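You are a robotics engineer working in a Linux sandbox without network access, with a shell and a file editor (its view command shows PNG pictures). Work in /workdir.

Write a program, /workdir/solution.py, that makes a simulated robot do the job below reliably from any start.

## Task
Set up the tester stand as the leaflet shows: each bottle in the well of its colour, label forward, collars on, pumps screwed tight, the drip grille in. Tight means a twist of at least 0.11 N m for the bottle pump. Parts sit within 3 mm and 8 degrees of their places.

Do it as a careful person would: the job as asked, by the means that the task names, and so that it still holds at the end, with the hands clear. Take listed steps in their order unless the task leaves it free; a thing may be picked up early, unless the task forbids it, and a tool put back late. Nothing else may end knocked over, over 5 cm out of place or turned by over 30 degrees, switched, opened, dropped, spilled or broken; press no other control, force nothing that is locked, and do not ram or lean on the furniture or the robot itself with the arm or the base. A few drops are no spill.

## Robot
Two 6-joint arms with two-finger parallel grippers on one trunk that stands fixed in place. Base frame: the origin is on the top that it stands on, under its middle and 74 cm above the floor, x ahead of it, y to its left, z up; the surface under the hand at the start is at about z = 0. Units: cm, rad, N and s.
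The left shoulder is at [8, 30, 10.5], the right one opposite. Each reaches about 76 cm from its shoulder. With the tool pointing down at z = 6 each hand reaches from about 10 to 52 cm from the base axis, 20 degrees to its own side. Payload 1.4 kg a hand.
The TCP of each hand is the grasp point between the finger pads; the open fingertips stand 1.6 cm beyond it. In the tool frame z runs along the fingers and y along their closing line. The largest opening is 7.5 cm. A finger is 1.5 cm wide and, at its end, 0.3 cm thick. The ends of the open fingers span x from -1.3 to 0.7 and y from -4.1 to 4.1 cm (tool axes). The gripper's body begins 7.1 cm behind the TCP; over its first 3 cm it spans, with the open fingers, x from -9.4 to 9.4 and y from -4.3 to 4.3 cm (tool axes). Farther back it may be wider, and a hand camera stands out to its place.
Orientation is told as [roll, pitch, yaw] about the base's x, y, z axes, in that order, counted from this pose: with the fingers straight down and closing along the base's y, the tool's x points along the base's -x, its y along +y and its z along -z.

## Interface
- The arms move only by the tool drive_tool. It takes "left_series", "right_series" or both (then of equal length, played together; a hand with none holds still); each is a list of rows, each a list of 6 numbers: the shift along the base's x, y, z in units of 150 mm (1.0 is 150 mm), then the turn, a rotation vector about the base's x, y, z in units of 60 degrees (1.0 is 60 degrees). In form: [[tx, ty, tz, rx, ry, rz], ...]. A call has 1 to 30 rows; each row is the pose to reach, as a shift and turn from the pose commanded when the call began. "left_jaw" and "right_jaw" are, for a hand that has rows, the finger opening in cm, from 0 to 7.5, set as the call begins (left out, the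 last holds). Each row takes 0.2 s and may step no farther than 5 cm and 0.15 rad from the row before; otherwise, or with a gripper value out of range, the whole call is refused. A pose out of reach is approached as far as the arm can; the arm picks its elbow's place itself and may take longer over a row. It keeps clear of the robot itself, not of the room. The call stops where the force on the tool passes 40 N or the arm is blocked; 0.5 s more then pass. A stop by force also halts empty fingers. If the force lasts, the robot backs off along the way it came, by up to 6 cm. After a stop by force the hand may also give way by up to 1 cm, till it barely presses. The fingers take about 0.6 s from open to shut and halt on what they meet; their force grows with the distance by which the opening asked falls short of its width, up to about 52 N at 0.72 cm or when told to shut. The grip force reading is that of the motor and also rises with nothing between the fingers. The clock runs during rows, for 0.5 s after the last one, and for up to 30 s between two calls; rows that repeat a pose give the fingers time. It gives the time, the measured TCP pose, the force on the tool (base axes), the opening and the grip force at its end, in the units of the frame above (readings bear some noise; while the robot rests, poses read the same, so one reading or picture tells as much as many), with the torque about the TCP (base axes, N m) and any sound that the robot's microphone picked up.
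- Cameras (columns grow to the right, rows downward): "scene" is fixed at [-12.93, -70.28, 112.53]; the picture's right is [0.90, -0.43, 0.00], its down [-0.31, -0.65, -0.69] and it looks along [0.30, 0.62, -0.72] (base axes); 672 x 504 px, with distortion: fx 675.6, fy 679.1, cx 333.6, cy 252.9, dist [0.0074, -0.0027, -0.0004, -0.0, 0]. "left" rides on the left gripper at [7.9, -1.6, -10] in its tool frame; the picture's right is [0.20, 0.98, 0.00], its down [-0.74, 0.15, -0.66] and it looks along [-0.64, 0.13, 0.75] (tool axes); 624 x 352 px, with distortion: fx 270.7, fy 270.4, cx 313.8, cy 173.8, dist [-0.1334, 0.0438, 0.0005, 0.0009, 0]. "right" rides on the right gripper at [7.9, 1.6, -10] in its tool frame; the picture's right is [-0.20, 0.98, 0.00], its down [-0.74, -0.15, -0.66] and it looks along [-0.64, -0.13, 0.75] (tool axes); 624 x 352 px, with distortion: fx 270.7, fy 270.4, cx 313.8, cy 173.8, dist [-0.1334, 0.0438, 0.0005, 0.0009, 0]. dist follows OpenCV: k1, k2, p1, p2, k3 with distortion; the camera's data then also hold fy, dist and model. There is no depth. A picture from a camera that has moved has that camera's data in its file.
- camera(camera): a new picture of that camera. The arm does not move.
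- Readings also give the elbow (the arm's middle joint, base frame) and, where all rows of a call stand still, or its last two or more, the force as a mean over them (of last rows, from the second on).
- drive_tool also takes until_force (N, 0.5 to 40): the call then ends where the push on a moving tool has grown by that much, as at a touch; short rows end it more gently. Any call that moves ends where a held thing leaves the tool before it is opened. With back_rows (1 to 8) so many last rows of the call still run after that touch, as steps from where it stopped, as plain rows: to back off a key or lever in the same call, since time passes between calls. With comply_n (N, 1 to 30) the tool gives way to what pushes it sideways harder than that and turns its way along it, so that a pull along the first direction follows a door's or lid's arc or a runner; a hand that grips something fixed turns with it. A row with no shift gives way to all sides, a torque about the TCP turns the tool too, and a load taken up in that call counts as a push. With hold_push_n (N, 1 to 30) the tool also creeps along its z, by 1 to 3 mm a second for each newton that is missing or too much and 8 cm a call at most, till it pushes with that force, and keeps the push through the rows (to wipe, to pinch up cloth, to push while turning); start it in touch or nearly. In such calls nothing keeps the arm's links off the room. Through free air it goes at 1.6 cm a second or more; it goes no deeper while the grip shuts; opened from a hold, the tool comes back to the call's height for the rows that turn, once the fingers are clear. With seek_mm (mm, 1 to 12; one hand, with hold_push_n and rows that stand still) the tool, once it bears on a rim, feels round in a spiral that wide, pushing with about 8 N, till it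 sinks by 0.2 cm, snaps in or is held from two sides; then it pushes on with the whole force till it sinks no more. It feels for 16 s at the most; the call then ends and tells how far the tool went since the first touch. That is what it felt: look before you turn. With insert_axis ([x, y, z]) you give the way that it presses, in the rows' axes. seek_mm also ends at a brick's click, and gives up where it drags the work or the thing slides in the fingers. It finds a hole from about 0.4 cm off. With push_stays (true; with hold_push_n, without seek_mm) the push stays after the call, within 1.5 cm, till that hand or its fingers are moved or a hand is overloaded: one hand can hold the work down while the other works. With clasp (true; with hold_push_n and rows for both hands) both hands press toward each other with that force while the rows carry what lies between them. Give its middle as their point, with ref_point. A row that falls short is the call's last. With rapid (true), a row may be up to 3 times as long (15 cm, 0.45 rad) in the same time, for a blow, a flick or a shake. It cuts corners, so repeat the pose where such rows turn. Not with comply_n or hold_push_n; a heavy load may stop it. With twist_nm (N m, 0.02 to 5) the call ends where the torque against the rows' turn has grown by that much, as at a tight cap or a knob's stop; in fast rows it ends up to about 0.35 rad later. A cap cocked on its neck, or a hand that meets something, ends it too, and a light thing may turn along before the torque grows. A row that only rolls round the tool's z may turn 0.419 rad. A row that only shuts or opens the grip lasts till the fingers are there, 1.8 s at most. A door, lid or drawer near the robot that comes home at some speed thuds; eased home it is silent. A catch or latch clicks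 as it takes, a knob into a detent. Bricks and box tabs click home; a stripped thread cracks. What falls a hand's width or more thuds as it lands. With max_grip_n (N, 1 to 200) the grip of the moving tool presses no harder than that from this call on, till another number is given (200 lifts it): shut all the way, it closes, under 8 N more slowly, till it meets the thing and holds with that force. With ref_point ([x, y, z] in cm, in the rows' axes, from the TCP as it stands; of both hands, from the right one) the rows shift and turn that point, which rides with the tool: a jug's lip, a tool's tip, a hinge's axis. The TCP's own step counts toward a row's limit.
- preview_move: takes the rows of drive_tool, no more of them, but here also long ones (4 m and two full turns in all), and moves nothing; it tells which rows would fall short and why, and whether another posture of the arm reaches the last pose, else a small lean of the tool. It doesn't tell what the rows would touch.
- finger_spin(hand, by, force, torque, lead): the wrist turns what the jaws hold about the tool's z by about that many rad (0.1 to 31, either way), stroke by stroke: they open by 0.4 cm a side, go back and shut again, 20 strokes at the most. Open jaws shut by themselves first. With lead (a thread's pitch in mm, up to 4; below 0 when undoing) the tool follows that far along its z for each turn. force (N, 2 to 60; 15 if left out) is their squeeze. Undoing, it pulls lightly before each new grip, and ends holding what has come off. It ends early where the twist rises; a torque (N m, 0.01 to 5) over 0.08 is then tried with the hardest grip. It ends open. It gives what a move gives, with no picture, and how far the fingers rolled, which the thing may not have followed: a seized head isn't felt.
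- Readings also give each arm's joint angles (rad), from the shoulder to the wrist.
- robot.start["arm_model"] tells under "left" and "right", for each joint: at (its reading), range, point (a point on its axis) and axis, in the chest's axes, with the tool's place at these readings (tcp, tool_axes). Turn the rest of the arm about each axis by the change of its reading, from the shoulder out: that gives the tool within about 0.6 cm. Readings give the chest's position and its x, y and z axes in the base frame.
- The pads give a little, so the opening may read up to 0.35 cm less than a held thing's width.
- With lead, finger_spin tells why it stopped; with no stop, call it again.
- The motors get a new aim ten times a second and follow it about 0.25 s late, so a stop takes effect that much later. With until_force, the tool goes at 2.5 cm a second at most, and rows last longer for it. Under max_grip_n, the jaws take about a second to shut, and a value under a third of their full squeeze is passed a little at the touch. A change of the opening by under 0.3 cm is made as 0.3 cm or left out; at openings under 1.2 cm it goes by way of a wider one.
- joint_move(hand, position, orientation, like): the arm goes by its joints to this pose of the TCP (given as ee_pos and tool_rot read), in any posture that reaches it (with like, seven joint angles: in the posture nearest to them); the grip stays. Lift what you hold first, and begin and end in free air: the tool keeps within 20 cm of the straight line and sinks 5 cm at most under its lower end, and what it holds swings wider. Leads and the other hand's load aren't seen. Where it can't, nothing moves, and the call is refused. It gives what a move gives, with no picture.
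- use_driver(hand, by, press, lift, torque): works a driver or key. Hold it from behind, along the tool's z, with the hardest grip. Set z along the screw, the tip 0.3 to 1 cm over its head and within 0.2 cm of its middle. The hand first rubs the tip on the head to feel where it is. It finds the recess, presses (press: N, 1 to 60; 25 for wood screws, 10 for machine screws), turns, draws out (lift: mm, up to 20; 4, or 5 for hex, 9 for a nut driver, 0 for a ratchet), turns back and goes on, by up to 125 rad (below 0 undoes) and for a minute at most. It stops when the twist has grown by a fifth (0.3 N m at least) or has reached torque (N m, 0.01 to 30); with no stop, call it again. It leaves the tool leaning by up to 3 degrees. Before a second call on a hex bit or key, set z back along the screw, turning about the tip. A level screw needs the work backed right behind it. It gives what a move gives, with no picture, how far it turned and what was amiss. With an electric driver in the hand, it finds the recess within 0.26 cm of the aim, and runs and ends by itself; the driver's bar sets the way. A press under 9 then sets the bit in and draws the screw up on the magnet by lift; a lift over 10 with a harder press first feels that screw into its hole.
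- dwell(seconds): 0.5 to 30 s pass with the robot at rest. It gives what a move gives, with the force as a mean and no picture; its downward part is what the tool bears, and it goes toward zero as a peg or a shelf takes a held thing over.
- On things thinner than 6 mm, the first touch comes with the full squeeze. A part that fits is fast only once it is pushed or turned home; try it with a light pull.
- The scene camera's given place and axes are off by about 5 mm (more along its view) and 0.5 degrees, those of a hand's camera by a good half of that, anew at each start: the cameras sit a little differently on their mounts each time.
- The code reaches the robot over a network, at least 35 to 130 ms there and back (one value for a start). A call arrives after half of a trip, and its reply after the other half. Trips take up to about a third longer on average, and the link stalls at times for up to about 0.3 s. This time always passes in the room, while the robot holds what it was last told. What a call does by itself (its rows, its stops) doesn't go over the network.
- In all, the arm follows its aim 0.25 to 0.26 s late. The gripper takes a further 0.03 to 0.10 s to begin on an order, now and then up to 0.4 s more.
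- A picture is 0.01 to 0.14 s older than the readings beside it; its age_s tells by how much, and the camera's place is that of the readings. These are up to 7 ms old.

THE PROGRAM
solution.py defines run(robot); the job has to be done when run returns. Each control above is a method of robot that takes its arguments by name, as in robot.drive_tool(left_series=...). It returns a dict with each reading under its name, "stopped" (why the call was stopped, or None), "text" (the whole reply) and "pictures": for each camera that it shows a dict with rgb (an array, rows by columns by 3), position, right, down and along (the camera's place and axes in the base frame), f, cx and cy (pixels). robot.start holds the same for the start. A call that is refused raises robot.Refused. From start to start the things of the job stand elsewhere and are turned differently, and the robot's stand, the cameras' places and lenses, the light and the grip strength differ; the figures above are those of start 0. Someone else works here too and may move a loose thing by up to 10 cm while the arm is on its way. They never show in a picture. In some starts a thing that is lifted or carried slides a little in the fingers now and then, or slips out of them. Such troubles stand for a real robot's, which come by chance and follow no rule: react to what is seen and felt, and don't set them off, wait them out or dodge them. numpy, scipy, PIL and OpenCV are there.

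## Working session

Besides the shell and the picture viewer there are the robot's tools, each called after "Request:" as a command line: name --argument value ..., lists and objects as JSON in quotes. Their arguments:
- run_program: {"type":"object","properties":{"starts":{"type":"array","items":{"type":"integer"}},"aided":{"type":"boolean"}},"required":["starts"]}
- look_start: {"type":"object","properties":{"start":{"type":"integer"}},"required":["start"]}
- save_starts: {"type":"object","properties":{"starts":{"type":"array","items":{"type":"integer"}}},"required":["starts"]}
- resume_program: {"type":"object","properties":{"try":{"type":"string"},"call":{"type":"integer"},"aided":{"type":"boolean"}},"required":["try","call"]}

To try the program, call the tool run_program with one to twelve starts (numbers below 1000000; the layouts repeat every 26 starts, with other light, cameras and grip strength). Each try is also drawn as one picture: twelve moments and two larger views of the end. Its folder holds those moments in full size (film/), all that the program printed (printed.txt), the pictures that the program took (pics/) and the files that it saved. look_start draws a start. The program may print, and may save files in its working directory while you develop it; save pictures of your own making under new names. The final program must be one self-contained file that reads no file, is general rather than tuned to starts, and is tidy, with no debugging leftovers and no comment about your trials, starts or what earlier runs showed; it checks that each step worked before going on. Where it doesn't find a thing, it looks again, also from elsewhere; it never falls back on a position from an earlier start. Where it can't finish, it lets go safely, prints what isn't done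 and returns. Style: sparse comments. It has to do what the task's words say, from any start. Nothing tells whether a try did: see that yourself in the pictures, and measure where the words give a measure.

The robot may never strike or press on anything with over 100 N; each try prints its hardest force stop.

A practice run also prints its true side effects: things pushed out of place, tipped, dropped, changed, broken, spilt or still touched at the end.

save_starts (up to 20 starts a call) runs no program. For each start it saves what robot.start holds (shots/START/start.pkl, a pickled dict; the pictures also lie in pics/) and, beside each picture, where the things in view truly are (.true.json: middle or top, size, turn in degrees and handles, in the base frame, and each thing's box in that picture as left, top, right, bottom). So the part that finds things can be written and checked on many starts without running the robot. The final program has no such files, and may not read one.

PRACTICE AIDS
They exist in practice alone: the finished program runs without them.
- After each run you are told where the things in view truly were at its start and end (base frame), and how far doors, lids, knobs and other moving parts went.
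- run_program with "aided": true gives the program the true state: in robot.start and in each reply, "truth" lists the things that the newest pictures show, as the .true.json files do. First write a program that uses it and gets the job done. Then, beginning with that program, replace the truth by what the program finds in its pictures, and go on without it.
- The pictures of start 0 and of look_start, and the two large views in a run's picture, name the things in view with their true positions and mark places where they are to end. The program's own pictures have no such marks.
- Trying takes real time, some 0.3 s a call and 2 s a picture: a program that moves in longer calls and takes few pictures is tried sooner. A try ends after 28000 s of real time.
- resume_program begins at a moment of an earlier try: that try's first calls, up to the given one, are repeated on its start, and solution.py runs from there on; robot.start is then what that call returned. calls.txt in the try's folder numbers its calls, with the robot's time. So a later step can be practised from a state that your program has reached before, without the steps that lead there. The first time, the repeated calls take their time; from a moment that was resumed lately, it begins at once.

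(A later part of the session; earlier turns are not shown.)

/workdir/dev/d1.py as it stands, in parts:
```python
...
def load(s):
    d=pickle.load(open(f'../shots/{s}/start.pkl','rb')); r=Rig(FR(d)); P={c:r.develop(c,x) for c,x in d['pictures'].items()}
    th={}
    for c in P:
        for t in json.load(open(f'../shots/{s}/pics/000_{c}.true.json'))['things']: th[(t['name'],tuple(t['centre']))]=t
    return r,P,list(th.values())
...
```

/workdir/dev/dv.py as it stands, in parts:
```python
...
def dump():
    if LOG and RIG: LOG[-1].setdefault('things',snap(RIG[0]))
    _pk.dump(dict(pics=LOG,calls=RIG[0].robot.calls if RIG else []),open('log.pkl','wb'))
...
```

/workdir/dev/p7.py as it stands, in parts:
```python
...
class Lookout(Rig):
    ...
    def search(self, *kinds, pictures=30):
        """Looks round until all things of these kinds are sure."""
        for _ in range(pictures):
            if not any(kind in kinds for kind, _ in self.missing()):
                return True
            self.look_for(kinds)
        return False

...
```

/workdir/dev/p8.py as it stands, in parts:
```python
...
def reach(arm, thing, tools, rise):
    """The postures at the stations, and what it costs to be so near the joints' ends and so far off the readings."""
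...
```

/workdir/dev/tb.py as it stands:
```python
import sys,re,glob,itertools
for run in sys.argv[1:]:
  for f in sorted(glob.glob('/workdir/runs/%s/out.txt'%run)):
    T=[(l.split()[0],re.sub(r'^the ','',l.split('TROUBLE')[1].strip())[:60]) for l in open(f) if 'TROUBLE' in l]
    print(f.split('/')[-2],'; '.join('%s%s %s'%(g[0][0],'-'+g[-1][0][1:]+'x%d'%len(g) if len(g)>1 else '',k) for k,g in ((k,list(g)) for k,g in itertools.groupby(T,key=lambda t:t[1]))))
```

Request:
run_program --starts '[2001,2027,2012,25]' --aided true

```text
start 2001: the program ran to its end; ended at 1330 s after 764 calls; force stops 0; side effects: none; picture: runs/038_start2001/film.png
truly, at the start (base frame, cm): blue tester bottle middle [38.1, 55.3, 5.7], turned -176.0 degrees; tester collar middle [21.1, 26.1, 0.5], turned 59.0 degrees; orange tester bottle middle [54.9, 50.4, 5.7], turned 167.0 degrees; tester collar middle [47.3, 36.2, 0.5], turned 162.0 degrees; green tester bottle middle [37.2, 62.3, 5.7], turned 148.0 degrees; tester collar middle [18.5, -5.0, 0.5], turned -103.0 degrees; pink tester bottle middle [48.1, 18.1, 5.7], turned 157.0 degrees; tester collar middle [20.8, 16.6, 0.5], turned -60.0 degrees; drip grille middle [11.6, 54.5, 0.7], turned 66.0 degrees; bottle pump middle [38.7, -1.4, 2.2], turned 31.0 degrees; bottle pump middle [21.9, 14.7, 1.5], turned 18.0 degrees; bottle pump middle [24.3, 7.8, 1.5], turned 38.0 degrees; bottle pump middle [27.1, -22.6, 1.5], turned -147.0 degrees; leaflet middle [63.9, 17.8, 13.3], turned -93.0 degrees
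truly, at the end (base frame, cm): blue tester bottle middle [36.5, 35.3, 6.5], turned -90.0 degrees; tester collar middle [36.5, 35.3, 10.3], turned 30.0 degrees; orange tester bottle middle [36.5, 27.1, 6.5], turned -92.0 degrees; tester collar middle [36.5, 18.9, 10.3], turned 99.0 degrees; green tester bottle middle [36.5, 18.9, 6.5], turned -92.0 degrees; tester collar middle [36.5, 10.8, 10.3], turned -90.0 degrees; pink tester bottle middle [36.5, 10.8, 6.5], turned -90.0 degrees; tester collar middle [36.5, 27.0, 10.3], turned 14.0 degrees; drip grille middle [30.2, 23.0, 3.3], turned 90.0 degrees; bottle pump middle [36.5, 27.8, 9.3], turned 178.0 degrees; bottle pump middle [36.6, 34.6, 9.3], turned 4.0 degrees; bottle pump middle [36.6, 19.6, 9.3], turned 172.0 degrees; bottle pump middle [36.8, 11.4, 9.3], turned 157.0 degrees; detangler middle [17.5, -70.5, 4.0], turned -80.0 degrees; gift tray middle [31.5, -75.0, 1.8], turned -90.0 degrees; bath foam middle [9.5, -75.5, 4.0], turned -85.0 degrees
The tester stand is set up. troubles 8 crash 0 t 1329 wall 1283 cpu 212

start 2027: the program ran to its end; ended at 1552 s after 897 calls; force stops 0; side effects: none; picture: runs/038_start2027/film.png
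truly, at the start (base frame, cm): blue tester bottle middle [38.1, 55.3, 5.7], turned -176.0 degrees; tester collar middle [21.1, 26.1, 0.5], turned 59.0 degrees; orange tester bottle middle [54.9, 50.4, 5.7], turned 167.0 degrees; tester collar middle [47.3, 36.2, 0.5], turned 162.0 degrees; tester collar middle [18.5, -5.0, 0.5], turned -103.0 degrees; pink tester bottle middle [48.1, 18.1, 5.7], turned 157.0 degrees; tester collar middle [20.8, 16.6, 0.5], turned -60.0 degrees; drip grille middle [11.6, 54.5, 0.7], turned 66.0 degrees; bottle pump middle [38.7, -1.4, 2.2], turned 31.0 degrees; bottle pump middle [21.9, 14.7, 1.5], turned 18.0 degrees; bottle pump middle [24.3, 7.8, 1.5], turned 38.0 degrees; bottle pump middle [27.1, -22.6, 1.5], turned -147.0 degrees; leaflet middle [63.9, 17.8, 13.3], turned -93.0 degrees
truly, at the end (base frame, cm): blue tester bottle middle [36.5, 35.3, 6.5], turned -92.0 degrees; tester collar middle [36.5, 35.3, 10.3], turned 131.0 degrees; orange tester bottle middle [36.5, 27.1, 6.5], turned -92.0 degrees; tester collar middle [36.6, 10.7, 10.3], turned 123.0 degrees; green tester bottle middle [36.5, 18.9, 6.5], turned -90.0 degrees; tester collar middle [36.6, 27.1, 10.3], turned 46.0 degrees; pink tester bottle middle [36.5, 10.7, 6.5], turned -90.0 degrees; tester collar middle [36.5, 18.8, 10.3], turned 105.0 degrees; drip grille middle [30.2, 23.0, 3.3], turned 90.0 degrees; bottle pump middle [36.3, 36.0, 9.3], turned -162.0 degrees; bottle pump middle [36.3, 27.8, 9.3], turned -164.0 degrees; bottle pump middle [36.8, 19.5, 9.3], turned 158.0 degrees; bottle pump middle [36.9, 11.3, 9.3], turned 147.0 degrees; detangler middle [17.5, -70.5, 4.0], turned -80.0 degrees; gift tray middle [31.5, -75.0, 1.8], turned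 -90.0 degrees; bath foam middle [9.5, -75.5, 4.0], turned -85.0 degrees
The tester stand is set up. troubles 10 crash 0 t 1552 wall 1540 cpu 255

start 2012: the program ran to its end; ended at 1616 s after 899 calls; force stops 0; side effects: none; picture: runs/038_start2012/film.png
truly, at the start (base frame, cm): blue tester bottle middle [50.1, 31.3, 5.7], turned -146.0 degrees; tester collar middle [30.4, 47.3, 0.5], turned -12.0 degrees; orange tester bottle middle [50.9, 52.4, 5.7], turned 79.0 degrees; tester collar middle [13.7, 10.7, 0.5], turned 0.0 degrees; green tester bottle middle [30.2, 34.5, 5.7], turned -65.0 degrees; tester collar middle [43.6, -5.9, 0.5], turned -47.0 degrees; pink tester bottle middle [43.0, 0.9, 5.7], turned 81.0 degrees; tester collar middle [41.1, -12.3, 0.5], turned -89.0 degrees; drip grille middle [17.6, 39.2, 0.7], turned 79.0 degrees; bottle pump middle [15.8, -20.4, 1.5], turned -10.0 degrees; bottle pump middle [36.2, -21.5, 1.5], turned -14.0 degrees; bottle pump middle [22.2, -7.6, 1.5], turned 17.0 degrees; bottle pump middle [31.3, -12.5, 1.5], turned 73.0 degrees; leaflet middle [59.1, -5.5, 13.3], turned -94.0 degrees; sealed cotton pads carton middle [63.0, 62.0, 4.5], turned -89.0 degrees
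truly, at the end (base frame, cm): blue tester bottle middle [31.5, 20.3, 6.5], turned -92.0 degrees; tester collar middle [31.6, 4.0, 10.3], turned -129.0 degrees; orange tester bottle middle [31.5, 12.1, 6.5], turned -92.0 degrees; tester collar middle [31.5, 12.1, 10.3], turned -47.0 degrees; green tester bottle middle [31.5, 3.9, 6.5], turned -92.0 degrees; tester collar middle [31.6, 20.3, 10.3], turned 26.0 degrees; pink tester bottle middle [31.5, -4.4, 6.5], turned -90.0 degrees; tester collar middle [31.6, -4.3, 10.3], turned -15.0 degrees; drip grille middle [25.2, 8.0, 3.3], turned -90.0 degrees; bottle pump middle [31.9, 20.9, 9.3], turned 149.0 degrees; bottle pump middle [32.0, 4.5, 9.3], turned 141.0 degrees; bottle pump middle [32.1, -3.9, 9.3], turned 127.0 degrees; bottle pump middle [31.5, 12.8, 9.3], turned 178.0 degrees; detangler middle [12.5, -85.5, 4.0], turned -80.0 degrees; sealed cotton pads carton middle [63.0, 62.0, 4.5], turned -89.0 degrees
The tester stand is set up. troubles 14 crash 0 t 1616 wall 1552 cpu 273

start 25: the program ran to its end; ended at 2084 s after 1067 calls; force stops 15, the hardest at 66 N; side effects: none; picture: runs/038_start25/film.png
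truly, at the start (base frame, cm): blue tester bottle middle [38.1, 55.3, 5.7], turned -176.0 degrees; tester collar middle [21.1, 26.1, 0.5], turned 59.0 degrees; orange tester bottle middle [54.9, 50.4, 5.7], turned 167.0 degrees; tester collar middle [47.3, 36.2, 0.5], turned 162.0 degrees; green tester bottle middle [37.2, 62.3, 5.7], turned 148.0 degrees; tester collar middle [18.5, -5.0, 0.5], turned -103.0 degrees; pink tester bottle middle [48.1, 18.1, 5.7], turned 157.0 degrees; tester collar middle [20.8, 16.6, 0.5], turned -60.0 degrees; drip grille middle [11.6, 54.5, 0.7], turned 66.0 degrees; bottle pump middle [38.7, -1.4, 2.2], turned 31.0 degrees; bottle pump middle [21.9, 14.7, 1.5], turned 18.0 degrees; bottle pump middle [24.3, 7.8, 1.5], turned 38.0 degrees; bottle pump middle [27.1, -22.6, 1.5], turned -147.0 degrees; leaflet middle [63.9, 17.8, 13.3], turned -93.0 degrees
truly, at the end (base frame, cm): blue tester bottle middle [36.5, 35.3, 6.5], turned -92.0 degrees; tester collar middle [36.5, 27.1, 10.3], turned 30.0 degrees; orange tester bottle middle [36.6, 27.2, 6.5], turned -90.0 degrees; tester collar middle [36.4, 18.9, 10.3], turned 103.0 degrees; green tester bottle middle [36.5, 18.9, 6.5], turned -90.0 degrees; tester collar middle [36.5, 35.3, 10.3], turned -13.0 degrees; bottle pump middle [37.2, 35.6, 9.3], turned 116.0 degrees; bottle pump middle [36.6, 10.0, 9.3], turned 12.0 degrees; bottle pump middle [8.8, -22.5, 1.3], turned -145.0 degrees; bottle pump middle [36.6, 19.6, 9.3], turned 176.0 degrees; detangler middle [17.5, -70.5, 4.0], turned -80.0 degrees; gift tray middle [31.5, -75.0, 1.8], turned -90.0 degrees; bath foam middle [9.5, -75.5, 4.0], turned -85.0 degrees; sunscreen middle [17.5, -80.5, 4.0], turned -105.0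 degrees
Not done: 1 pump(s) not in place troubles 59 crash 0 t 2084 wall 1933 cpu 466
```

```bash
cd /workdir; grep -n "TROUBLE\|PICK\|PUT\|RAKE" runs/038_start25/out.txt | cut -c1-170 | sed -n 20,140p
```

```text
52:#204 PICK orange bottle left cost 4.7 lean 18 open 6.0 FINAL [16.  4.  0.] t 348
55:#212 PUT orange bottle left cost 1.0 lean 13 open 6.0 FINAL t 359
60:#227 PICK blue bottle left cost 15.9 lean 90 open 7.0 spot [-38. -13.] [30. 52.  2.] t 376
63:#237 PUT blue bottle left cost 5.1 lean 88 open 7.0 spot [-25.   1.] t 387
65:#247 PICK blue bottle left cost 8.8 lean 54 open 7.0 FINAL [34. 47.  2.] t 403
67:#255 PUT blue bottle left cost 0.3 lean 54 open 7.0 FINAL t 412
72:#270 PICK collar left cost 4.6 lean 20 open 5.9 FINAL [21. 17.  0.] t 430
74:#278 PUT collar left cost 0.5 lean 20 open 5.8 FINAL t 442
79:#290 PICK collar left cost 4.8 lean 10 open 5.9 FINAL [21. 26.  0.] t 454
81:#298 PUT collar left cost 0.9 lean 9 open 5.8 FINAL t 465
86:#309 PICK collar left cost 4.8 lean 20 open 5.9 FINAL [18. -5. -0.] t 476
88:#317 PUT collar left cost 0.5 lean 20 open 5.9 FINAL t 488
93:#333 PICK collar left cost 4.9 lean 20 open 5.9 FINAL [48. 37. -0.] t 504
95:#343 PUT collar left cost 0.5 lean 20 open 5.8 FINAL t 516
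100:#355 PICK pump right cost 10.3 lean -78 open 5.4 spot [ 38. -21.] [ 27. -21.   2.] t 528
102:#364 PUT pump right cost 4.8 lean -79 open 5.3 spot [ 37. -20.] t 546
106:#381 PICK pump left cost 4.1 lean 73 open 5.4 FINAL [ 14. -14.   2.] t 577
108:#394 PUT pump left cost 0.3 lean 74 open 5.4 FINAL t 601
120:#458 PICK pump left cost 19.4 lean -45 open 2.2 spot [-33. -20.] [24.  9.  4.] t 716
122:#466 PUT pump left cost 4.0 lean -46 open 2.8 spot [-32. -15.] t 729
126:#476 PICK pump left cost 3.9 lean 82 open 5.4 FINAL [19. 53.  2.] t 748
128:#484 PUT pump left cost 0.5 lean 82 open 5.4 FINAL t 766
135:#503 TROUBLE the pump is not seen on its bottle 
137:#504 TROUBLE the right arm was stopped: stopped in row 2 (right hand): the arm was blocked (hand on something outside); the 
139:#506 TROUBLE the pump is not seen on its bottle 
150:#573 TROUBLE no pump can be taken 
151:#573 PICK pump right cost 26.3 lean -78 open 4.1 spot [ 38. -23.] [25.  6.  1.] t 924
154:#585 PUT pump right cost 7.9 lean -78 open 5.3 spot [ 39. -24.] t 959
157:#594 PICK pump left cost 6.6 lean 82 open 5.4 FINAL [ 11. -17.   2.] t 977
159:#606 TROUBLE the left hand doesn't get to the pump 
160:#606 PICK pump left cost 13.4 lean -90 open 5.4 spot [-31.  -5.] [ 11. -17.   2.] t 1001
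162:#616 TROUBLE the left hand doesn't get to the pump 
163:#616 PICK pump right cost 16.0 lean -78 open 5.4 spot [ 37. -20.] [ 10. -17.   2.] t 1021
165:#629 PUT pump right cost 4.9 lean -78 open 5.4 spot [ 40. -22.] t 1047
170:#637 PICK pump left cost 27.1 lean -56 open 2.0 spot [-35. -20.] [39. -0.  2.] t 1058
173:#646 PUT pump left cost 5.9 lean -56 open 3.1 spot [-43. -24.] t 1082
177:#656 PICK pump left cost 19.4 lean -78 open 5.4 FINAL [10. 64.  2.] t 1098
179:#665 PUT pump left cost 9.9 lean -76 open 5.3 FINAL t 1114
193:#736 TROUBLE no pump can be taken 
194:#736 PICK pump left cost 16.5 lean -47 open 4.3 spot [-44. -20.] [  9. -21.   2.] t 1247
196:#746 TROUBLE the left hand doesn't get to the pump 
197:#746 PICK pump left cost 20.8 lean -70 open 4.3 spot [-35. -26.] [  9. -21.   2.] t 1272
199:#756 TROUBLE the left hand doesn't get to the pump 
200:#756 PICK pump right cost 42.5 lean 82 open 5.4 spot [ 41. -19.] [  9. -20.   3.] t 1286
202:#761 TROUBLE the pump can't be taken as planned 
204:#765 PICK pump right cost 46.6 lean 82 open 5.4 spot [35. 13.] [  9. -21.   2.] t 1311
206:#770 TROUBLE the right arm was stopped: stopped in row 7 (right hand): the force on the tool passed its limit at 42 N (the  
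207:#770 PICK pump right cost 29.8 lean 58 open 4.3 spot [35. 20.] [  9. -20.   2.] t 1323
209:#780 TROUBLE the right hand doesn't get to the pump 
210:#780 PICK pump left cost 29.2 lean 4 open 2.0 spot [-29.  -4.] [  9. -21.   2.] t 1341
212:#791 TROUBLE the left hand doesn't get to the pump 
213:#791 PICK pump right cost 56.1 lean 73 open 5.4 spot [ 15. -17.] [  9. -21.   2.] t 1366
215:#795 TROUBLE the pump can't be taken as planned 
217:#799 PICK pump left cost 32.0 lean -1 open 2.0 spot [-36.   2.] [  9. -21.   2.] t 1392
219:#810 TROUBLE the left hand doesn't get to the pump 
220:#810 PICK pump left cost 33.7 lean -4 open 2.0 spot [  4. -14.] [  9. -21.   2.] t 1416
222:#820 TROUBLE the left hand doesn't get to the pump 
223:#820 PICK pump right cost 50.3 lean -3 open 2.0 spot [ 36. -19.] [  9. -21.   2.] t 1435
225:#831 TROUBLE the right hand doesn't get to the pump 
227:#831 TROUBLE no pump can be taken 
228:#831 PICK pump right cost 60.7 lean 77 open 4.3 spot [41. 16.] [  8. -21.   2.] t 1460
230:#832 TROUBLE the right arm was stopped: stopped in row 26 (right hand): the arm was blocked (arm near the robot's body); th 
233:#834 TROUBLE no pump can be taken 
234:#834 PICK pump right cost 58.1 lean 73 open 5.4 spot [ 38. -24.] [  9. -21.   2.] t 1500
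236:#844 TROUBLE the right hand doesn't get to the pump 
237:#844 PICK pump left cost 44.3 lean -50 open 4.3 spot [-44. -13.] [  8. -21.   2.] t 1511
239:#855 TROUBLE the left hand doesn't get to the pump 
241:#861 PICK pump left cost 49.1 lean 4 open 2.0 spot [-40. -19.] [  9. -21.   2.] t 1548
243:#862 TROUBLE the left arm was stopped: stopped in row 24 (left hand): the arm was blocked (arm near the robot's body); the  
244:#862 PICK pump left cost 55.1 lean 5 open 2.0 spot [-34.  -9.] [  9. -21.   2.] t 1560
246:#872 TROUBLE the left hand doesn't get to the pump 
247:#872 PICK pump right cost 53.6 lean 74 open 4.3 spot [41. 14.] [  9. -21.   2.] t 1574
249:#883 TROUBLE the right hand doesn't get to the pump 
250:#883 PICK pump right cost 56.8 lean 56 open 4.3 spot [39. 17.] [  9. -21.   2.] t 1599
252:#889 TROUBLE the right hand doesn't get to the pump 
254:#893 PICK pump right cost 97.8 lean 3 open 2.0 spot [40. 18.] [  9. -21.   2.] t 1622
256:#897 TROUBLE the right arm was stopped: stopped in row 4 (right hand): the force on the tool passed its limit at 46 N (the  
257:#897 PICK pump left cost 71.1 lean -64 open 4.1 spot [-39. -10.] [  9. -20.   2.] t 1640
259:#901 TROUBLE the pump can't be taken as planned 
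260:#901 PICK pump right cost 99.1 lean 3 open 2.0 spot [ 13. -19.] [  9. -21.   2.] t 1654
262:#906 TROUBLE the right arm was stopped: stopped in row 5 (right hand): the force on the tool passed its limit at 40 N (the  
263:#906 PICK pump left cost 61.8 lean -66 open 2.1 spot [-41.  -6.] [  9. -20.   2.] t 1677
266:#910 TROUBLE the pump is not seen where it was 
267:#914 PICK pump right cost 104.6 lean 7 open 2.0 spot [ 11. -18.] [  9. -21.   2.] t 1711
270:#918 TROUBLE the pump is not seen where it was 
273:#923 TROUBLE no pump can be taken 
275:#923 TROUBLE no pump can be taken 
278:#925 TROUBLE no pump can be taken 
279:#925 PICK pump right cost 88.9 lean 73 open 4.1 spot [34. 16.] [  9. -21.   2.] t 1778
281:#935 TROUBLE the right hand doesn't get to the pump 
283:#939 PICK pump left cost 70.3 lean -48 open 4.3 spot [-46. -27.] [  9. -21.   2.] t 1800
285:#950 TROUBLE the left hand doesn't get to the pump 
286:#950 PICK pump left cost 74.1 lean -66 open 4.3 spot [-35. -14.] [  9. -21.   3.] t 1822
288:#960 TROUBLE the left hand doesn't get to the pump 
289:#960 PICK pump right cost 77.0 lean 71 open 4.3 spot [41. 14.] [  8. -21.   2.] t 1836
291:#972 TROUBLE the right hand doesn't get to the pump 
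292:#972 PICK pump left cost 78.8 lean 4 open 2.0 spot [-30.  -9.] [  9. -21.   2.] t 1861
294:#985 TROUBLE the left hand doesn't get to the pump 
297:#1014 TROUBLE no pump can be taken 
298:#1014 PICK pump left cost 88.0 lean 19 open 2.0 spot [-34. -10.] [  9. -21.   2.] t 1956
300:#1026 TROUBLE the left hand doesn't get to the pump 
301:#1026 PICK pump right cost 117.7 lean 13 open 2.0 spot [ 10. -18.] [  9. -21.   2.] t 1979
303:#1035 TROUBLE the right hand doesn't get to the pump 
304:#1035 PICK pump left cost 86.9 lean -56 open 2.1 spot [-29. -13.] [  9. -20.   2.] t 2007
306:#1045 TROUBLE the left hand doesn't get to the pump 
307:#1045 PICK pump right cost 92.5 lean 73 open 2.1 spot [40. 20.] [  9. -20.   2.] t 2033
309:#1049 TROUBLE the pump can't be taken as planned 
312:#1056 TROUBLE the left arm was stopped: stopped in row 5 (left hand): the force on the tool passed its limit at 40 N (the re 
314:#1057 TROUBLE the left arm was stopped: stopped in row 14 (left hand): the force on the tool passed its limit at 40 N (the r 
316:#1058 TROUBLE the left arm was stopped: stopped in row 4 (left hand): the force on the tool passed its limit at 40 N (the re 
318:#1059 TROUBLE the left arm was stopped: stopped in row 3 (left hand): the force on the tool passed its limit at 40 N (the re 
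320:#1060 TROUBLE the left arm was stopped: stopped in row 4 (left hand): the force on the tool passed its limit at 62 N (the re 
322:#1061 TROUBLE the left arm was stopped: stopped in row 4 (left hand): the force on the tool passed its limit at 51 N (the re 
324:#1062 TROUBLE the left arm was stopped: stopped in row 4 (left hand): the force on the tool passed its limit at 60 N (the re 
326:#1063 TROUBLE the left arm was stopped: stopped in row 4 (left hand): the force on the tool passed its limit at 55 N (the re 
328:#1064 TROUBLE the left arm was stopped: stopped in row 5 (left hand): the force on the tool passed its limit at 64 N (the re 
330:#1065 TROUBLE the left arm was stopped: stopped in row 4 (left hand): the force on the tool passed its limit at 46 N (the re 
332:#1066 TROUBLE the left arm was stopped: stopped in row 4 (left hand): the force on the tool passed its limit at 53 N (the re 
334:#1067 TROUBLE the left arm was stopped: stopped in row 4 (left hand): the force on the tool passed its limit at 66 N (the re 
```

```bash
cd /workdir/dev; python tb.py '038_*' | cut -c1-200 | head -70
```

```text
038_start2001 #319 pump is not seen where it was; #427 no pump can be taken; #435 left arm finds no free way; #526 left hand doesn't get to the pump; #537 spot for the pump is taken; #555 pump is not 
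038_start2012 #92 green bottle is not seen where it was; #103 blue bottle has slid in the fingers; #142-144x2 pink bottle has slid in the fingers; #156 orange bottle is not seen where it was; #209-211
038_start2027 #215 orange bottle is not seen where it was; #291 orange bottle has slid in the fingers; #442 right arm was stopped: stopped in row 2 (right hand): the ar; #466 pump is held up over its 
038_start25 #82-84x2 blue bottle has slid in the fingers; #180 orange bottle is not seen where it was; #503 pump is not seen on its bottle; #504 right arm was stopped: stopped in row 2 (right hand): t
```

```bash
cd /workdir/dev; cat > /tmp/c.py <<'E'
import pickle,sys,glob,numpy as np
d=pickle.load(open(glob.glob('../runs/'+sys.argv[1])[0]+'/log.pkl','rb'))
lo,hi=int(sys.argv[2]),int(sys.argv[3]); h=sys.argv[4]
for c in d['calls']:
    if lo<=c[0]<=hi:
        r=c[3]
        ex=[l for l in r.get('text','').split('\n') if not l.startswith(('left_','right_','time','chest'))]
        print(c[0],c[1],{k:(round(v,1) if isinstance(v,float) else v) for k,v in c[2].items()},r.get(h+'_ee_pos'),r.get(h+'_contact_force'),r.get(h+'_joint angles'),r.get(h+'_gripper_width'),' | '.join(ex)[:260])
E
python /tmp/c.py '038_start25' 594 606 left; python /tmp/c.py '038_start25' 740 746 left; cat v.py | head -60
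```

```text
594 camera {'camera': 'right'} None None None None taken
595 drive_tool {} [23.47, 47.27, 20.95] [1.1, 0.6, 0.7] [-0.808, -0.143, 0.0, 1.606, 1.391, 1.527, -0.003] 7.34 right joints allow a turn about the tool's z of: [2.094, -2.269] | stops so far: 1
596 drive_tool {'left_jaw': 5.4} [35.6, 21.09, 22.49] [-1.0, -0.4, -2.3] [0.414, -0.044, 0.0, 1.494, 1.306, 1.599, -0.827] 5.43 left joints allow a turn about the tool's z of: [1.222, -3.142] | stops so far: 1
597 drive_tool {'left_jaw': 5.4} [9.03, -15.16, 6.38] [-1.2, 2.8, -0.5] [1.632, 0.545, 0.0, 1.407, 1.021, 1.658, -1.637] 5.43 left hand out of reach, approached as far as the arm can: row 15 (row 15: the arm would meet the robot's body; short by 0.5 cm and 0.017 rad) | left joints allow a turn about the tool's z of: [0.349, -1.396] | stops so far: 1
598 camera {'camera': 'left'} None None None None taken
599 drive_tool {} [9.04, -15.36, 6.42] [0.7, 2.8, 0.6] [1.634, 0.545, 0.0, 1.407, 1.016, 1.663, -1.646] 5.43 left hand out of reach, approached as far as the arm can: row 1 (row 1: the arm would meet the robot's body; short by 1.4 cm and 0.035 rad) | left joints allow a turn about the tool's z of: [0.349, -1.396] | stops so far: 1
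600 camera {'camera': 'left'} None None None None taken
601 drive_tool {} [9.08, -15.55, 5.5] [0.0, 0.6, 0.2] [1.634, 0.562, 0.0, 1.415, 0.995, 1.663, -1.651] 5.43 left hand out of reach, approached as far as the arm can: row 3 (row 3: the arm would meet the robot's body; short by 0.9 cm and 0.017 rad) | left joints allow a turn about the tool's z of: [0.349, 0.0] | stops so far: 1
602 drive_tool {} [9.14, -15.54, 4.99] [0.8, 1.3, -0.3] [1.632, 0.574, 0.0, 1.415, 0.995, 1.662, -1.658] 5.43 left hand out of reach, approached as far as the arm can: row 1 (row 1: the arm would meet the robot's body; short by 0.9 cm and 0.017 rad) | left joints allow a turn about the tool's z of: [0.349, 0.0] | stops so far: 1
603 drive_tool {} [9.15, -15.54, 4.98] [0.4, 1.9, -0.2] [1.63, 0.574, 0.0, 1.415, 0.995, 1.662, -1.66] 5.43 left hand out of reach, approached as far as the arm can: row 1 (row 1: the arm would meet the robot's body; short by 1.0 cm and 0.017 rad) | left joints allow a turn about the tool's z of: [0.349, 0.0] | stops so far: 1
604 drive_tool {} [9.15, -15.54, 4.98] [0.0, 0.8, 0.7] [1.63, 0.574, 0.0, 1.415, 0.995, 1.662, -1.66] 5.43 left hand out of reach, approached as far as the arm can: row 1 (row 1: the arm would meet the robot's body; short by 1.0 cm and 0.017 rad) | left joints allow a turn about the tool's z of: [0.349, 0.0] | stops so far: 1
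605 drive_tool {} [9.16, -15.54, 4.98] [0.1, 2.4, -1.4] [1.63, 0.574, 0.0, 1.415, 0.995, 1.662, -1.66] 5.43 left hand out of reach, approached as far as the arm can: row 1 (row 1: the arm would meet the robot's body; short by 1.0 cm and 0.017 rad) | left joints allow a turn about the tool's z of: [0.349, 0.0] | stops so far: 1
606 drive_tool {} [8.98, -14.2, 9.85] [0.6, 0.0, -0.5] [1.646, 0.504, 0.0, 1.335, 1.148, 1.686, -1.635] 5.43 left joints allow a turn about the tool's z of: [0.349, -3.84] | stops so far: 1
740 camera {'camera': 'left'} None None None None taken
741 drive_tool {} [8.84, -16.27, 5.71] [0.0, -0.7, 1.0] [1.529, 0.25, 0.0, 2.019, 0.082, 1.815, 0.827] 4.26 left hand out of reach, approached as far as the arm can: row 1 (row 1: the arm would meet the robot's body; short by 1.6 cm and 0.035 rad) | left joints allow a turn about the tool's z of: [0.0, -0.175] | stops so far: 1
742 drive_tool {} [8.83, -16.27, 5.7] [0.2, 0.5, 1.1] [1.529, 0.25, 0.0, 2.019, 0.082, 1.815, 0.827] 4.26 left hand out of reach, approached as far as the arm can: row 1 (row 1: the arm would meet the robot's body; short by 0.9 cm and 0.017 rad) | left joints allow a turn about the tool's z of: [0.0, -0.175] | stops so far: 1
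743 drive_tool {} [8.83, -16.26, 5.69] [0.1, 0.1, 0.8] [1.529, 0.25, 0.0, 2.019, 0.082, 1.815, 0.827] 4.26 left hand out of reach, approached as far as the arm can: row 1 (row 1: the arm would meet the robot's body; short by 0.9 cm and 0.017 rad) | left joints allow a turn about the tool's z of: [0.0, -0.175] | stops so far: 1
744 drive_tool {} [8.82, -16.26, 5.68] [-1.1, -0.2, 0.6] [1.529, 0.251, 0.0, 2.019, 0.082, 1.815, 0.827] 4.26 left hand out of reach, approached as far as the arm can: row 1 (row 1: the arm would meet the robot's body; short by 0.9 cm and 0.017 rad) | left joints allow a turn about the tool's z of: [0.0, -0.175] | stops so far: 1
745 drive_tool {} [8.82, -16.25, 5.67] [0.6, -0.1, 1.7] [1.529, 0.251, 0.0, 2.019, 0.082, 1.815, 0.827] 4.26 left hand out of reach, approached as far as the arm can: row 1 (row 1: the arm would meet the robot's body; short by 0.9 cm and 0.017 rad) | left joints allow a turn about the tool's z of: [0.0, -0.175] | stops so far: 1
746 drive_tool {} [7.48, -12.37, 8.31] [0.8, -2.4, -0.2] [1.566, 0.075, 0.0, 2.101, 0.197, 1.841, 0.862] 4.26 left joints allow a turn about the tool's z of: [0.0, -1.047] | stops so far: 1
from lib import *
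import sys
def runlog(run):
    d=glob.glob('/workdir/runs/%s'%run)[0]; L=pickle.load(open(d+'/log.pkl','rb')); cams=[c[0] for c in L['calls'] if c[1]=='camera']
    for l in L['pics']: l['k']=cams.index(l['n']); l['total']=len(cams)
    return d,L
def getpic(d,l):
    F=sorted((f for f in glob.glob(d+'/pics/*_*.png')),key=lambda f:int(f.split('/')[-1].split('_')[0])); f=F[len(F)-l['total']+l['k']:]
    p=Picture(loadpic(f[0][:-4]),l['cam']); p.pose=l['pose']; p.tool=l['tool']; p.q=l['q']; p.width=l['width']; p.hidden=np.unpackbits(l['hidden']).reshape(p.hidden.shape).astype(np.float32); return p
def things(l):
    L=[]
    for k,c,T,sure,seated,m in l['things']:
        t=globals()[k](T,c); t.sure,t.seated,t.merit=sure,seated,m; L.append(t)
    return L
def show(d,l,k=1.0):
    p=getpic(d,l); im=(255*np.clip(p.rgb*.62,0,1)**.8).astype(np.uint8); im[p.hidden>.5,2]=np.minimum(im[p.hidden>.5,2],230)+25; im=cv2.resize(im,None,fx=k,fy=k,interpolation=cv2.INTER_CUBIC)
    for t in things(l):
        if hasattr(t,'draw') and (p.project(t.centre)>-300).all():
            try: overlay(p,t.draw,t.pose,im,k,(-.5+.5/k,)*2,(255,0,0) if t.sure else (0,255,255))
            except Exception as e: pass
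    if p.camera!='scene': im=im[::-1,::-1].copy()
    cv2.putText(im,'%d %s'%(l['n'],'S' if l['stand'] else ''),(3,14),0,.5,(255,255,0)); return im
if __name__=='__main__':
    d,L=runlog(sys.argv[1]); k=float(sys.argv[2]); N=[int(x) for x in sys.argv[3:]]
    save(tile([show(d,min(L['pics'],key=lambda l:abs(l['n']-n)),k) for n in N],max(1,int(2.6/k))))
```

```bash
cd /workdir/dev; cat > /tmp/bd.py <<'E'
from lib import *
import re
ev=[]
for d in sorted(glob.glob('/workdir/runs/*_start*')):
    try: L=pickle.load(open(d+'/log.pkl','rb'))
    except Exception: continue
    if not isinstance(L,dict): continue
    for c in L.get('calls',[]):
        t=c[3].get('text','')
        m=re.search(r'(left|right) hand out of reach.*?\(row \d+: ([^;]*);',t)
        if m: ev.append((d[-13:],c[0],m.group(1),m.group(2),c[3][m.group(1)+'_ee_pos'],c[3][m.group(1)+'_joint angles'],c[3][('left' if m.group(1)=='right' else 'right')+'_joint angles'],re.search(r'approached as far as the arm can: ([^(]*)',t).group(1)))
import collections
print(collections.Counter(e[3] for e in ev))
last=None
for e in ev:
    if 'body' in e[3]:
        if last and last[0]==e[0] and e[1]-last[1]<4: last=e; continue
        last=e; print(e[0],e[1],e[2],e[4],e[5],e[7])
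pickle.dump(ev,open('/tmp/ev.pkl','wb'))
E
python /tmp/bd.py 2>&1 | tail -70
```

```text
Traceback (most recent call last):
  File "/tmp/bd.py", line 1, in <module>
    from lib import *
ModuleNotFoundError: No module named 'lib'
```

View /workdir/runs/038_start25/film.png

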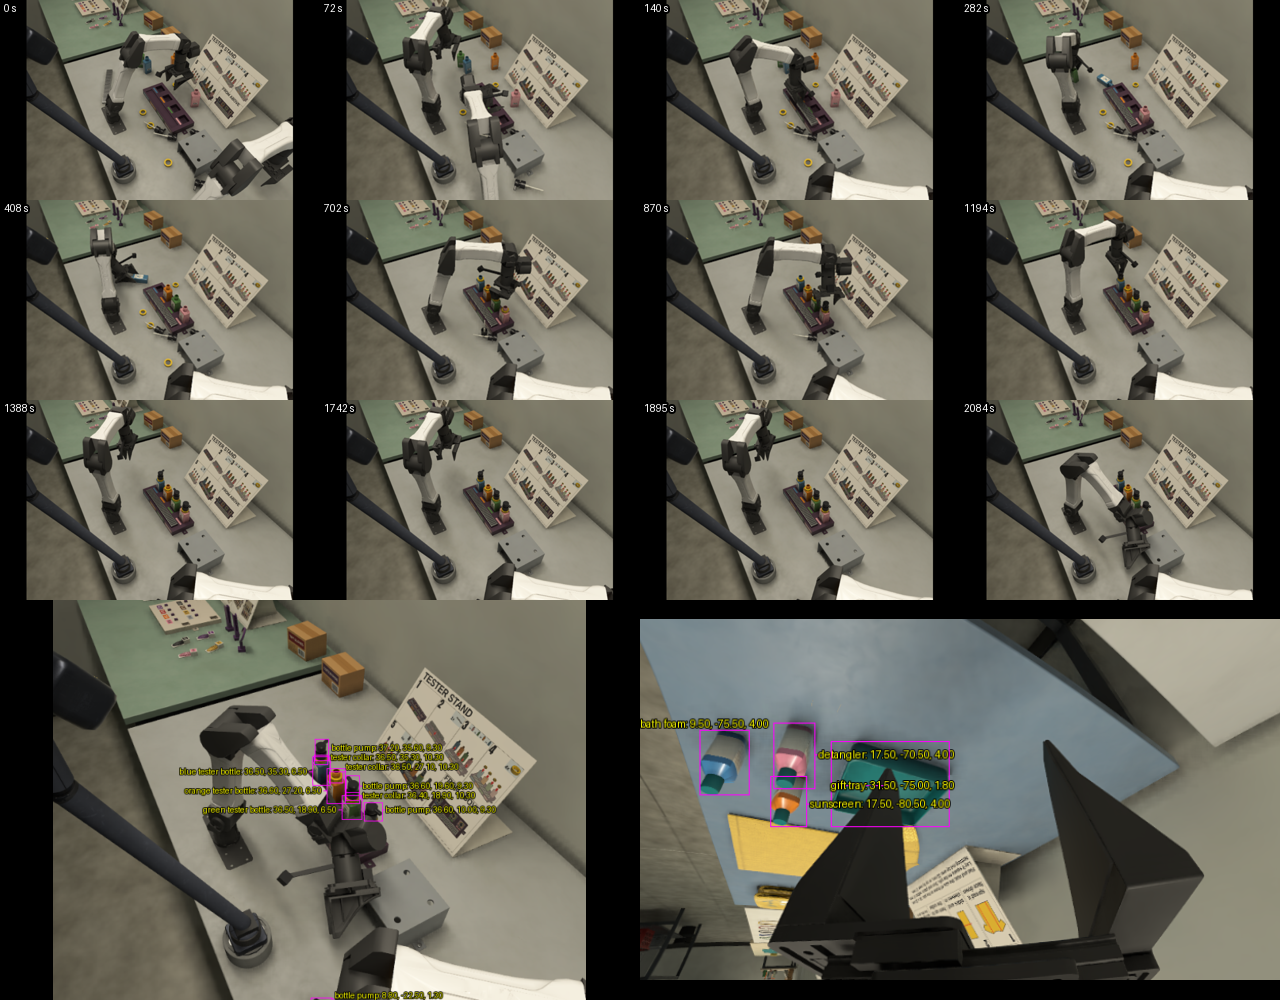

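```bash
cd /workdir/dev; PYTHONPATH=.:$PYTHONPATH python /tmp/bd.py 2>&1 | tail -70; python /tmp/c.py '038_start25' 1050 1060 left | cut -c1-420
```

```text
Counter({"the arm would meet the robot's body": 260, 'joint 4 at its end (1 is at the shoulder)': 6, 'the arm is stretched': 3, "the arm can't take that pose from this posture": 2, 'the arm would meet the other arm': 2})
ns/018_start6 379 left [13.81, 22.56, 4.4] [1.192, -0.216, 0.0, 2.438, 1.18, 1.703, -0.559] row 2 
ns/018_start9 193 right [16.98, -37.28, 6.28] [-1.241, -0.424, 0.0, 2.489, 1.203, 1.302, 1.021] row 28 
ns/019_start0 445 left [13.16, 2.68, 5.08] [1.599, -0.009, 0.0, 2.196, 0.826, 1.801, -1.33] row 2 
ns/019_start0 467 left [14.12, 2.08, 3.04] [1.555, 0.14, 0.0, 2.114, 0.878, 1.778, -1.422] row 1 
s/019_start12 328 left [14.47, -22.74, 2.45] [1.3, 0.827, 0.0, 1.119, 0.796, 1.002, -0.93] row 1 
s/019_start14 462 left [7.65, 9.53, 3.06] [1.944, -0.522, 0.0, 2.704, 0.684, 1.864, -1.595] row 1 
ns/019_start7 183 left [14.51, 19.7, 6.07] [0.77, -0.642, 0.0, 2.499, 1.1, 1.274, -0.932] row 17 
ns/019_start7 283 left [13.26, 17.22, 2.96] [1.133, -0.518, 0.0, 2.567, 1.023, 1.894, 1.456] row 2 
s/020_start12 312 left [14.3, -22.43, 2.82] [1.302, 0.822, 0.0, 1.11, 0.824, 1.004, -0.937] row 2 
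s/020_start12 322 left [14.17, -22.49, 3.27] [1.304, 0.812, 0.0, 1.115, 0.819, 1.005, -0.932] row 2 
s/020_start12 332 left [14.25, -22.3, 2.96] [1.302, 0.819, 0.0, 1.108, 0.833, 1.004, -0.942] row 2 
s/020_start12 342 left [14.64, -22.01, 3.64] [1.316, 0.695, 0.0, 1.318, 0.599, 1.126, -0.653] row 1 
s/022_start29 714 right [18.5, -19.5, 4.58] [1.332, -0.429, 0.0, 2.578, 1.037, 1.911, -1.408] row 3 
s/022_start38 416 left [14.31, -22.64, 2.72] [1.302, 0.864, 0.0, 1.033, 0.894, 0.997, -0.984] row 2 
029_start1013 290 left [20.56, 25.84, 2.32] [0.74, -0.49, 0.0, 2.635, 1.005, 1.716, -1.649] row 3 
029_start1026 329 left [14.33, -22.53, 2.43] [1.297, 0.843, 0.0, 1.089, 0.841, 0.986, -0.977] row 5 
s/029_start51 383 left [11.21, -11.7, 2.84] [1.611, 0.632, 0.0, 1.412, 1.044, 1.749, -1.121] row 3 
030_start1035 482 right [16.29, -20.83, 6.76] [1.223, -0.534, 0.0, 2.473, 1.244, 1.707, -1.463] row 13 
030_start1035 486 right [17.06, -20.87, 3.53] [1.175, -0.525, 0.0, 2.599, 1.08, 1.71, -1.534] row 1 
030_start1066 312 left [13.28, 2.21, 5.2] [1.573, 0.112, 0.0, 2.046, 0.979, 1.759, -1.344] row 3 
s/034_start25 335 left [10.75, -12.78, 3.33] [1.6, 0.653, 0.0, 1.344, 1.061, 1.705, -1.065] row 3 
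036_start2002 286 left [13.36, 2.42, 5.41] [1.574, 0.11, 0.0, 2.044, 0.997, 1.768, -1.353] row 3 
036_start2005 442 left [7.55, 11.11, 4.78] [2.171, -0.321, 0.0, 2.587, 0.929, 2.082, -1.445] row 2 
037_start2027 40 right [2.49, 4.71, 16.82] [1.309, 0.082, 0.0, 1.765, 1.122, 1.028, 1.545] row 14 
037_start2027 350 right [4.74, -9.95, 4.02] [1.998, -0.429, 0.0, 2.553, 0.801, 1.752, -1.295] row 1 
037_start2027 360 left [9.7, -13.13, 3.36] [1.642, 0.628, 0.0, 1.395, 1.021, 1.742, -1.182] row 4 
037_start2027 378 right [10.32, -0.5, 12.6] [1.67, -0.234, 0.0, 2.128, 0.757, 1.827, -0.784] row 8 
037_start2027 389 right [7.49, -5.41, 4.61] [1.669, -0.232, 0.0, 2.36, 0.801, 1.545, -1.405] row 1 
037_start2027 875 right [9.06, -4.39, 8.78] [1.749, -0.349, 0.0, 2.349, 0.815, 1.768, -1.475] row 3 
037_start2027 1380 left [12.93, 17.62, 4.67] [1.48, -0.333, 0.0, 2.452, 1.122, 1.688, -1.065] row 3 
037_start2027 1392 right [8.56, 19.78, 8.47] [1.71, 0.552, 0.0, 1.436, 0.833, 1.913, -1.92] row 1 
038_start2027 468 right [11.51, -15.2, 9.49] [0.333, -0.56, 0.0, 2.532, 1.29, 1.042, 1.461] row 12 
s/038_start25 597 left [9.03, -15.16, 6.38] [1.632, 0.545, 0.0, 1.407, 1.021, 1.658, -1.637] row 15 
s/038_start25 611 left [9.62, -15.97, 4.45] [1.363, 0.667, 0.0, 1.281, 1.026, 1.463, 1.22] row 2 
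s/038_start25 624 right [8.74, -13.12, 3.04] [1.004, -0.424, 0.0, 2.573, 0.897, 1.41, 1.229] row 1 
s/038_start25 737 left [9.02, -15.52, 6.57] [1.513, 0.216, 0.0, 2.012, 0.14, 1.791, 0.841] row 26 
s/038_start25 749 left [9.08, -15.93, 5.34] [1.299, 0.361, 0.0, 1.913, 0.164, 1.143, 0.654] row 1 
s/038_start25 771 right [8.96, -15.09, 5.56] [1.077, -0.284, 0.0, 2.363, 1.213, 1.054, -1.389] row 23 
s/038_start25 803 left [7.86, -16.23, 6.54] [1.295, 0.391, 0.0, 1.836, 0.279, 0.682, -0.862] row 2 
s/038_start25 815 left [6.61, -17.08, 7.06] [1.271, 0.66, 0.0, 1.401, 1.005, 0.929, 1.833] row 1 
s/038_start25 828 right [3.77, -14.75, 3.5] [1.129, 0.04, 0.0, 2.368, 1.086, 1.173, 0.541] row 1 
s/038_start25 835 right [4.99, -13.89, 6.06] [1.696, 0.023, 0.0, 2.138, 1.255, 1.501, -0.515] row 9 
s/038_start25 848 left [5.59, -15.32, 5.8] [1.621, 0.284, 0.0, 1.888, 0.323, 1.876, 0.845] row 1 
s/038_start25 862 left [4.89, -18.18, 8.52] [1.607, 0.572, 0.0, 1.264, 0.883, 1.456, -0.634] row 24 
s/038_start25 888 right [7.15, -15.77, 5.49] [1.157, -0.29, 0.0, 2.381, 1.215, 1.049, -1.264] row 4 
s/038_start25 928 right [4.73, -14.96, 5.69] [1.686, 0.049, 0.0, 2.154, 1.272, 1.471, -0.504] row 1 
s/038_start25 941 left [8.29, -15.03, 6.53] [1.553, 0.216, 0.0, 1.993, 0.197, 1.859, 0.86] row 25 
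s/038_start25 953 left [9.02, -16.02, 5.21] [1.29, 0.34, 0.0, 2.004, 0.01, 1.112, 0.681] row 2 
s/038_start25 963 right [10.13, -16.4, 5.68] [1.021, 0.016, 0.0, 2.206, 1.356, 1.121, -1.175] row 15 
s/038_start25 976 left [3.57, -17.39, 7.72] [1.676, 0.681, 0.0, 1.098, 1.107, 1.513, -0.918] row 14 
s/038_start25 1017 left [4.08, -17.87, 8.0] [1.66, 0.698, 0.0, 1.058, 1.166, 1.468, -1.183] row 15 
s/038_start25 1040 left [11.12, -19.03, 3.2] [1.175, 0.682, 0.0, 2.173, -1.068, 0.803, 0.984] row 3 
s/038_start25 1055 left [9.83, -17.3, 5.5] [1.185, 0.597, 0.0, 2.285, -1.159, 0.812, 1.056] row 1 
1050 drive_tool {} [10.46, -17.42, 3.08] [-1.6, -2.5, 3.0] [1.187, 0.634, 0.0, 2.283, -1.126, 0.864, 1.005] 2.04 right joints allow a turn about the tool's z of: [1.745, -2.443] | stops so far: 6, the hardest at 46 N
1051 camera {'camera': 'scene'} None None None None taken
1052 drive_tool {'right_jaw': 7.5} [10.49, -17.41, 3.07] [-0.6, -2.2, 2.8] [1.187, 0.634, 0.0, 2.283, -1.124, 0.864, 1.009] 2.04 right joints allow a turn about the tool's z of: [3.84, -0.524] | stops so far: 6, the hardest at 46 N
1053 camera {'camera': 'right'} None None None None taken
1054 drive_tool {} [10.51, -17.4, 3.07] [-1.0, -1.4, 3.3] [1.185, 0.634, 0.0, 2.285, -1.122, 0.866, 1.011] 2.04 right joints allow a turn about the tool's z of: [2.094, -2.269] | stops so far: 6, the hardest at 46 N
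1055 drive_tool {'left_jaw': 7.5} [9.83, -17.3, 5.5] [-2.5, 3.2, 10.4] [1.185, 0.597, 0.0, 2.285, -1.159, 0.812, 1.056] 7.42 left hand out of reach, approached as far as the arm can: row 1 (row 1: the arm would meet the robot's body; short by 3.0 cm and 0.07 rad) | left joints allow a turn about the tool's z of: [3.142, 0.0] | stops so far: 6, the hardest at 46 N
1056 drive_tool {'left_jaw': 7.5} [13.81, -11.06, 5.63] [-3.4, 3.3, 1.5] [1.012, 0.51, 0.0, 2.494, -1.278, 0.709, 1.068] 7.5 left joints allow a turn about the tool's z of: [2.793, -0.873] | stops so far: 7, the hardest at 46 N | stopped in row 5 (left hand): the force on the tool passed its limit at 40 N (the readings are from after the stop); the commanded pose is now the measured
1057 drive_tool {} [17.89, -10.28, 9.75] [-0.1, 1.2, 0.4] [0.902, 0.281, 0.0, 2.299, -0.52, 0.635, 1.059] 7.5 left joints allow a turn about the tool's z of: [3.142, -0.873] | stops so far: 8, the hardest at 46 N | stopped in row 14 (left hand): the force on the tool passed its limit at 40 N (the readings are from after the stop); the commanded pose is now the measure
1058 drive_tool {} [16.86, -8.91, 9.71] [0.6, 0.1, -0.7] [0.915, 0.182, 0.0, 2.337, -0.351, 0.712, 1.072] 7.5 left joints allow a turn about the tool's z of: [3.142, -0.873] | stops so far: 9, the hardest at 46 N | stopped in row 4 (left hand): the force on the tool passed its limit at 40 N (the readings are from after the stop); the commanded pose is now the measured
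1059 drive_tool {} [16.56, -8.51, 9.57] [-1.3, 0.8, -0.2] [0.92, 0.157, 0.0, 2.342, -0.298, 0.733, 1.068] 7.5 left joints allow a turn about the tool's z of: [3.142, -0.873] | stops so far: 10, the hardest at 46 N | stopped in row 3 (left hand): the force on the tool passed its limit at 40 N (the readings are from after the stop); the commanded pose is now the measure
1060 drive_tool {} [16.37, -8.05, 9.44] [-0.3, -4.3, -3.9] [0.913, 0.161, 0.0, 2.323, -0.237, 0.705, 1.0] 7.5 left joints allow a turn about the tool's z of: [3.142, -1.047] | stops so far: 11, the hardest at 62 N | stopped in row 4 (left hand): the force on the tool passed its limit at 62 N (the readings are from after the stop); the commanded pose is now the measure
```

```bash
cd /workdir/dev; sed -n '/robot.s shape/,$p' p2.py | head -90; grep -n "LINK_BALLS" p2.py
```

```text
# ---------------------------------------------------------------- the robot's shape

FINGER = np.array([(0.46, 0, 1.6), (0.745, 0.19, 1.35), (0.79, 0.656, -1.41), (0.86, 1.92, -4.6),
                   (-0.47, -0.04, 1.25), (-1.56, -0.05, 0.0), (-3.99, 0.06, -3.0)])
# along a finger: z, its far and near edges in x, its thickness, and the number of balls across it
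FINGER_CUTS = ((1.45, -0.5, 0.65, 0.3, 3), (0.8, -1.0, 0.75, 0.36, 3), (0.0, -1.6, 0.8, 0.48, 4),
               (-0.9, -2.3, 0.8, 0.62, 4), (-1.9, -3.1, 0.8, 0.9, 4), (-3.1, -4.1, 0.85, 1.35, 4),
               (-4.5, -5.2, 0.9, 1.9, 4), (-6.0, -7.5, 0.9, 2.4, 4))
LINK_BALLS = {1: [(0, 0, z, 4.2) for z in (8, 14, 20)],
              2: [(3, 0, 3, 6.5)] + [(x, 0, 6, 3.6) for x in (10, 15, 20, 24)],
              3: [(0, 0, 0, 4.5), (7.4, 0, 7, 4), (7.4, 0, 3, 3.6)],
              5: [(0, 0, 0, 3.4), (4, 0, 0, 3.4)]}


def draw_fingers(edges, width):
    for side in (-1, 1):
        ends = (FINGER + (0, width / 2, 0)) * (1, side, 1)
        for i, j in ((0, 1), (1, 2), (2, 3), (4, 5), (5, 6)):
            z = (ends[i, 2] + ends[j, 2]) / 2
            inner = (-0.3, side * (width / 2 + 0.15), z - 0.5) if i < 4 else (0.7, side * (width / 2 + 0.2), z)
            edges.line(ends[i], ends[j], np.array(inner), "dark", 0.15 if i in (0, 1, 4) else 0.3)


def finger_clouds(width):
    tip = [(0.5, 0, 1.65), (0.8, 0.25, 1.45), (-0.4, 0, 1.5), (-0.4, 0.25, 1.45),
           (0.8, 0, -1.4), (0.8, 0.7, -1.4), (-2.7, 0, -1.4), (-2.7, 0.7, -1.4)]
    root = tip[4:] + [(0.9, 0, -7), (0.9, 2.5, -5.6), (0.9, 2.5, -7), (-7.2, 0, -7), (-7.2, 2.5, -7)]
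    return [(np.array(piece) + (0, width / 2, 0)) * (1, side, 1) for piece in (tip, root) for side in (-1, 1)]


def finger_balls(width):
    """Balls (x, y, z, radius) that fill the fingers, in the tool's frame."""
    return np.array([(x, side * (width + thick) / 2, z, thick / 2) for side in (-1, 1)
                     for z, far, near, thick, count in FINGER_CUTS
                     for x in np.linspace(far + thick / 2, near - thick / 2, count)])


def gripper_balls(hand, width):
    balls = [(x, y, -8.4, 1.7) for x in (-7.9, -5.4, -3, -0.6) for y in (-2.9, 0, 2.9)]
    aside = -1.7 if hand == "left" else 1.7
    balls += [(x, aside * x / 8.6, -11.8, 1.2) for x in (1, 3.5, 6)] + [(8.6, aside, -10.9, 2.0)]
    edges = [(-8.8, y, -7.7, 0.7) for y in np.linspace(-3.6, 3.6, 5)]
    edges += [(-7.5, side * (width / 2 + y), -6.1, 0.6) for side in (-1, 1) for y in (0.6, 1.8)]
    return np.r_[edges, finger_balls(width), balls]


def moved_balls(frames, balls):
    balls = np.asarray(balls, float)
    centres = carry(frames, balls[:, :3])
    return np.concatenate([centres, np.broadcast_to(balls[:, 3:], centres.shape[:-1] + (1,))], -1)


def arm_balls(base, q, at_tool):
    frames = links(base, q)
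    return np.concatenate([moved_balls(frames[k], balls) for k, balls in (*LINK_BALLS.items(), (6, at_tool))], -2)
390:LINK_BALLS = {1: [(0, 0, z, 4.2) for z in (8, 14, 20)],
436:    return np.concatenate([moved_balls(frames[k], balls) for k, balls in (*LINK_BALLS.items(), (6, at_tool))], -2)
```

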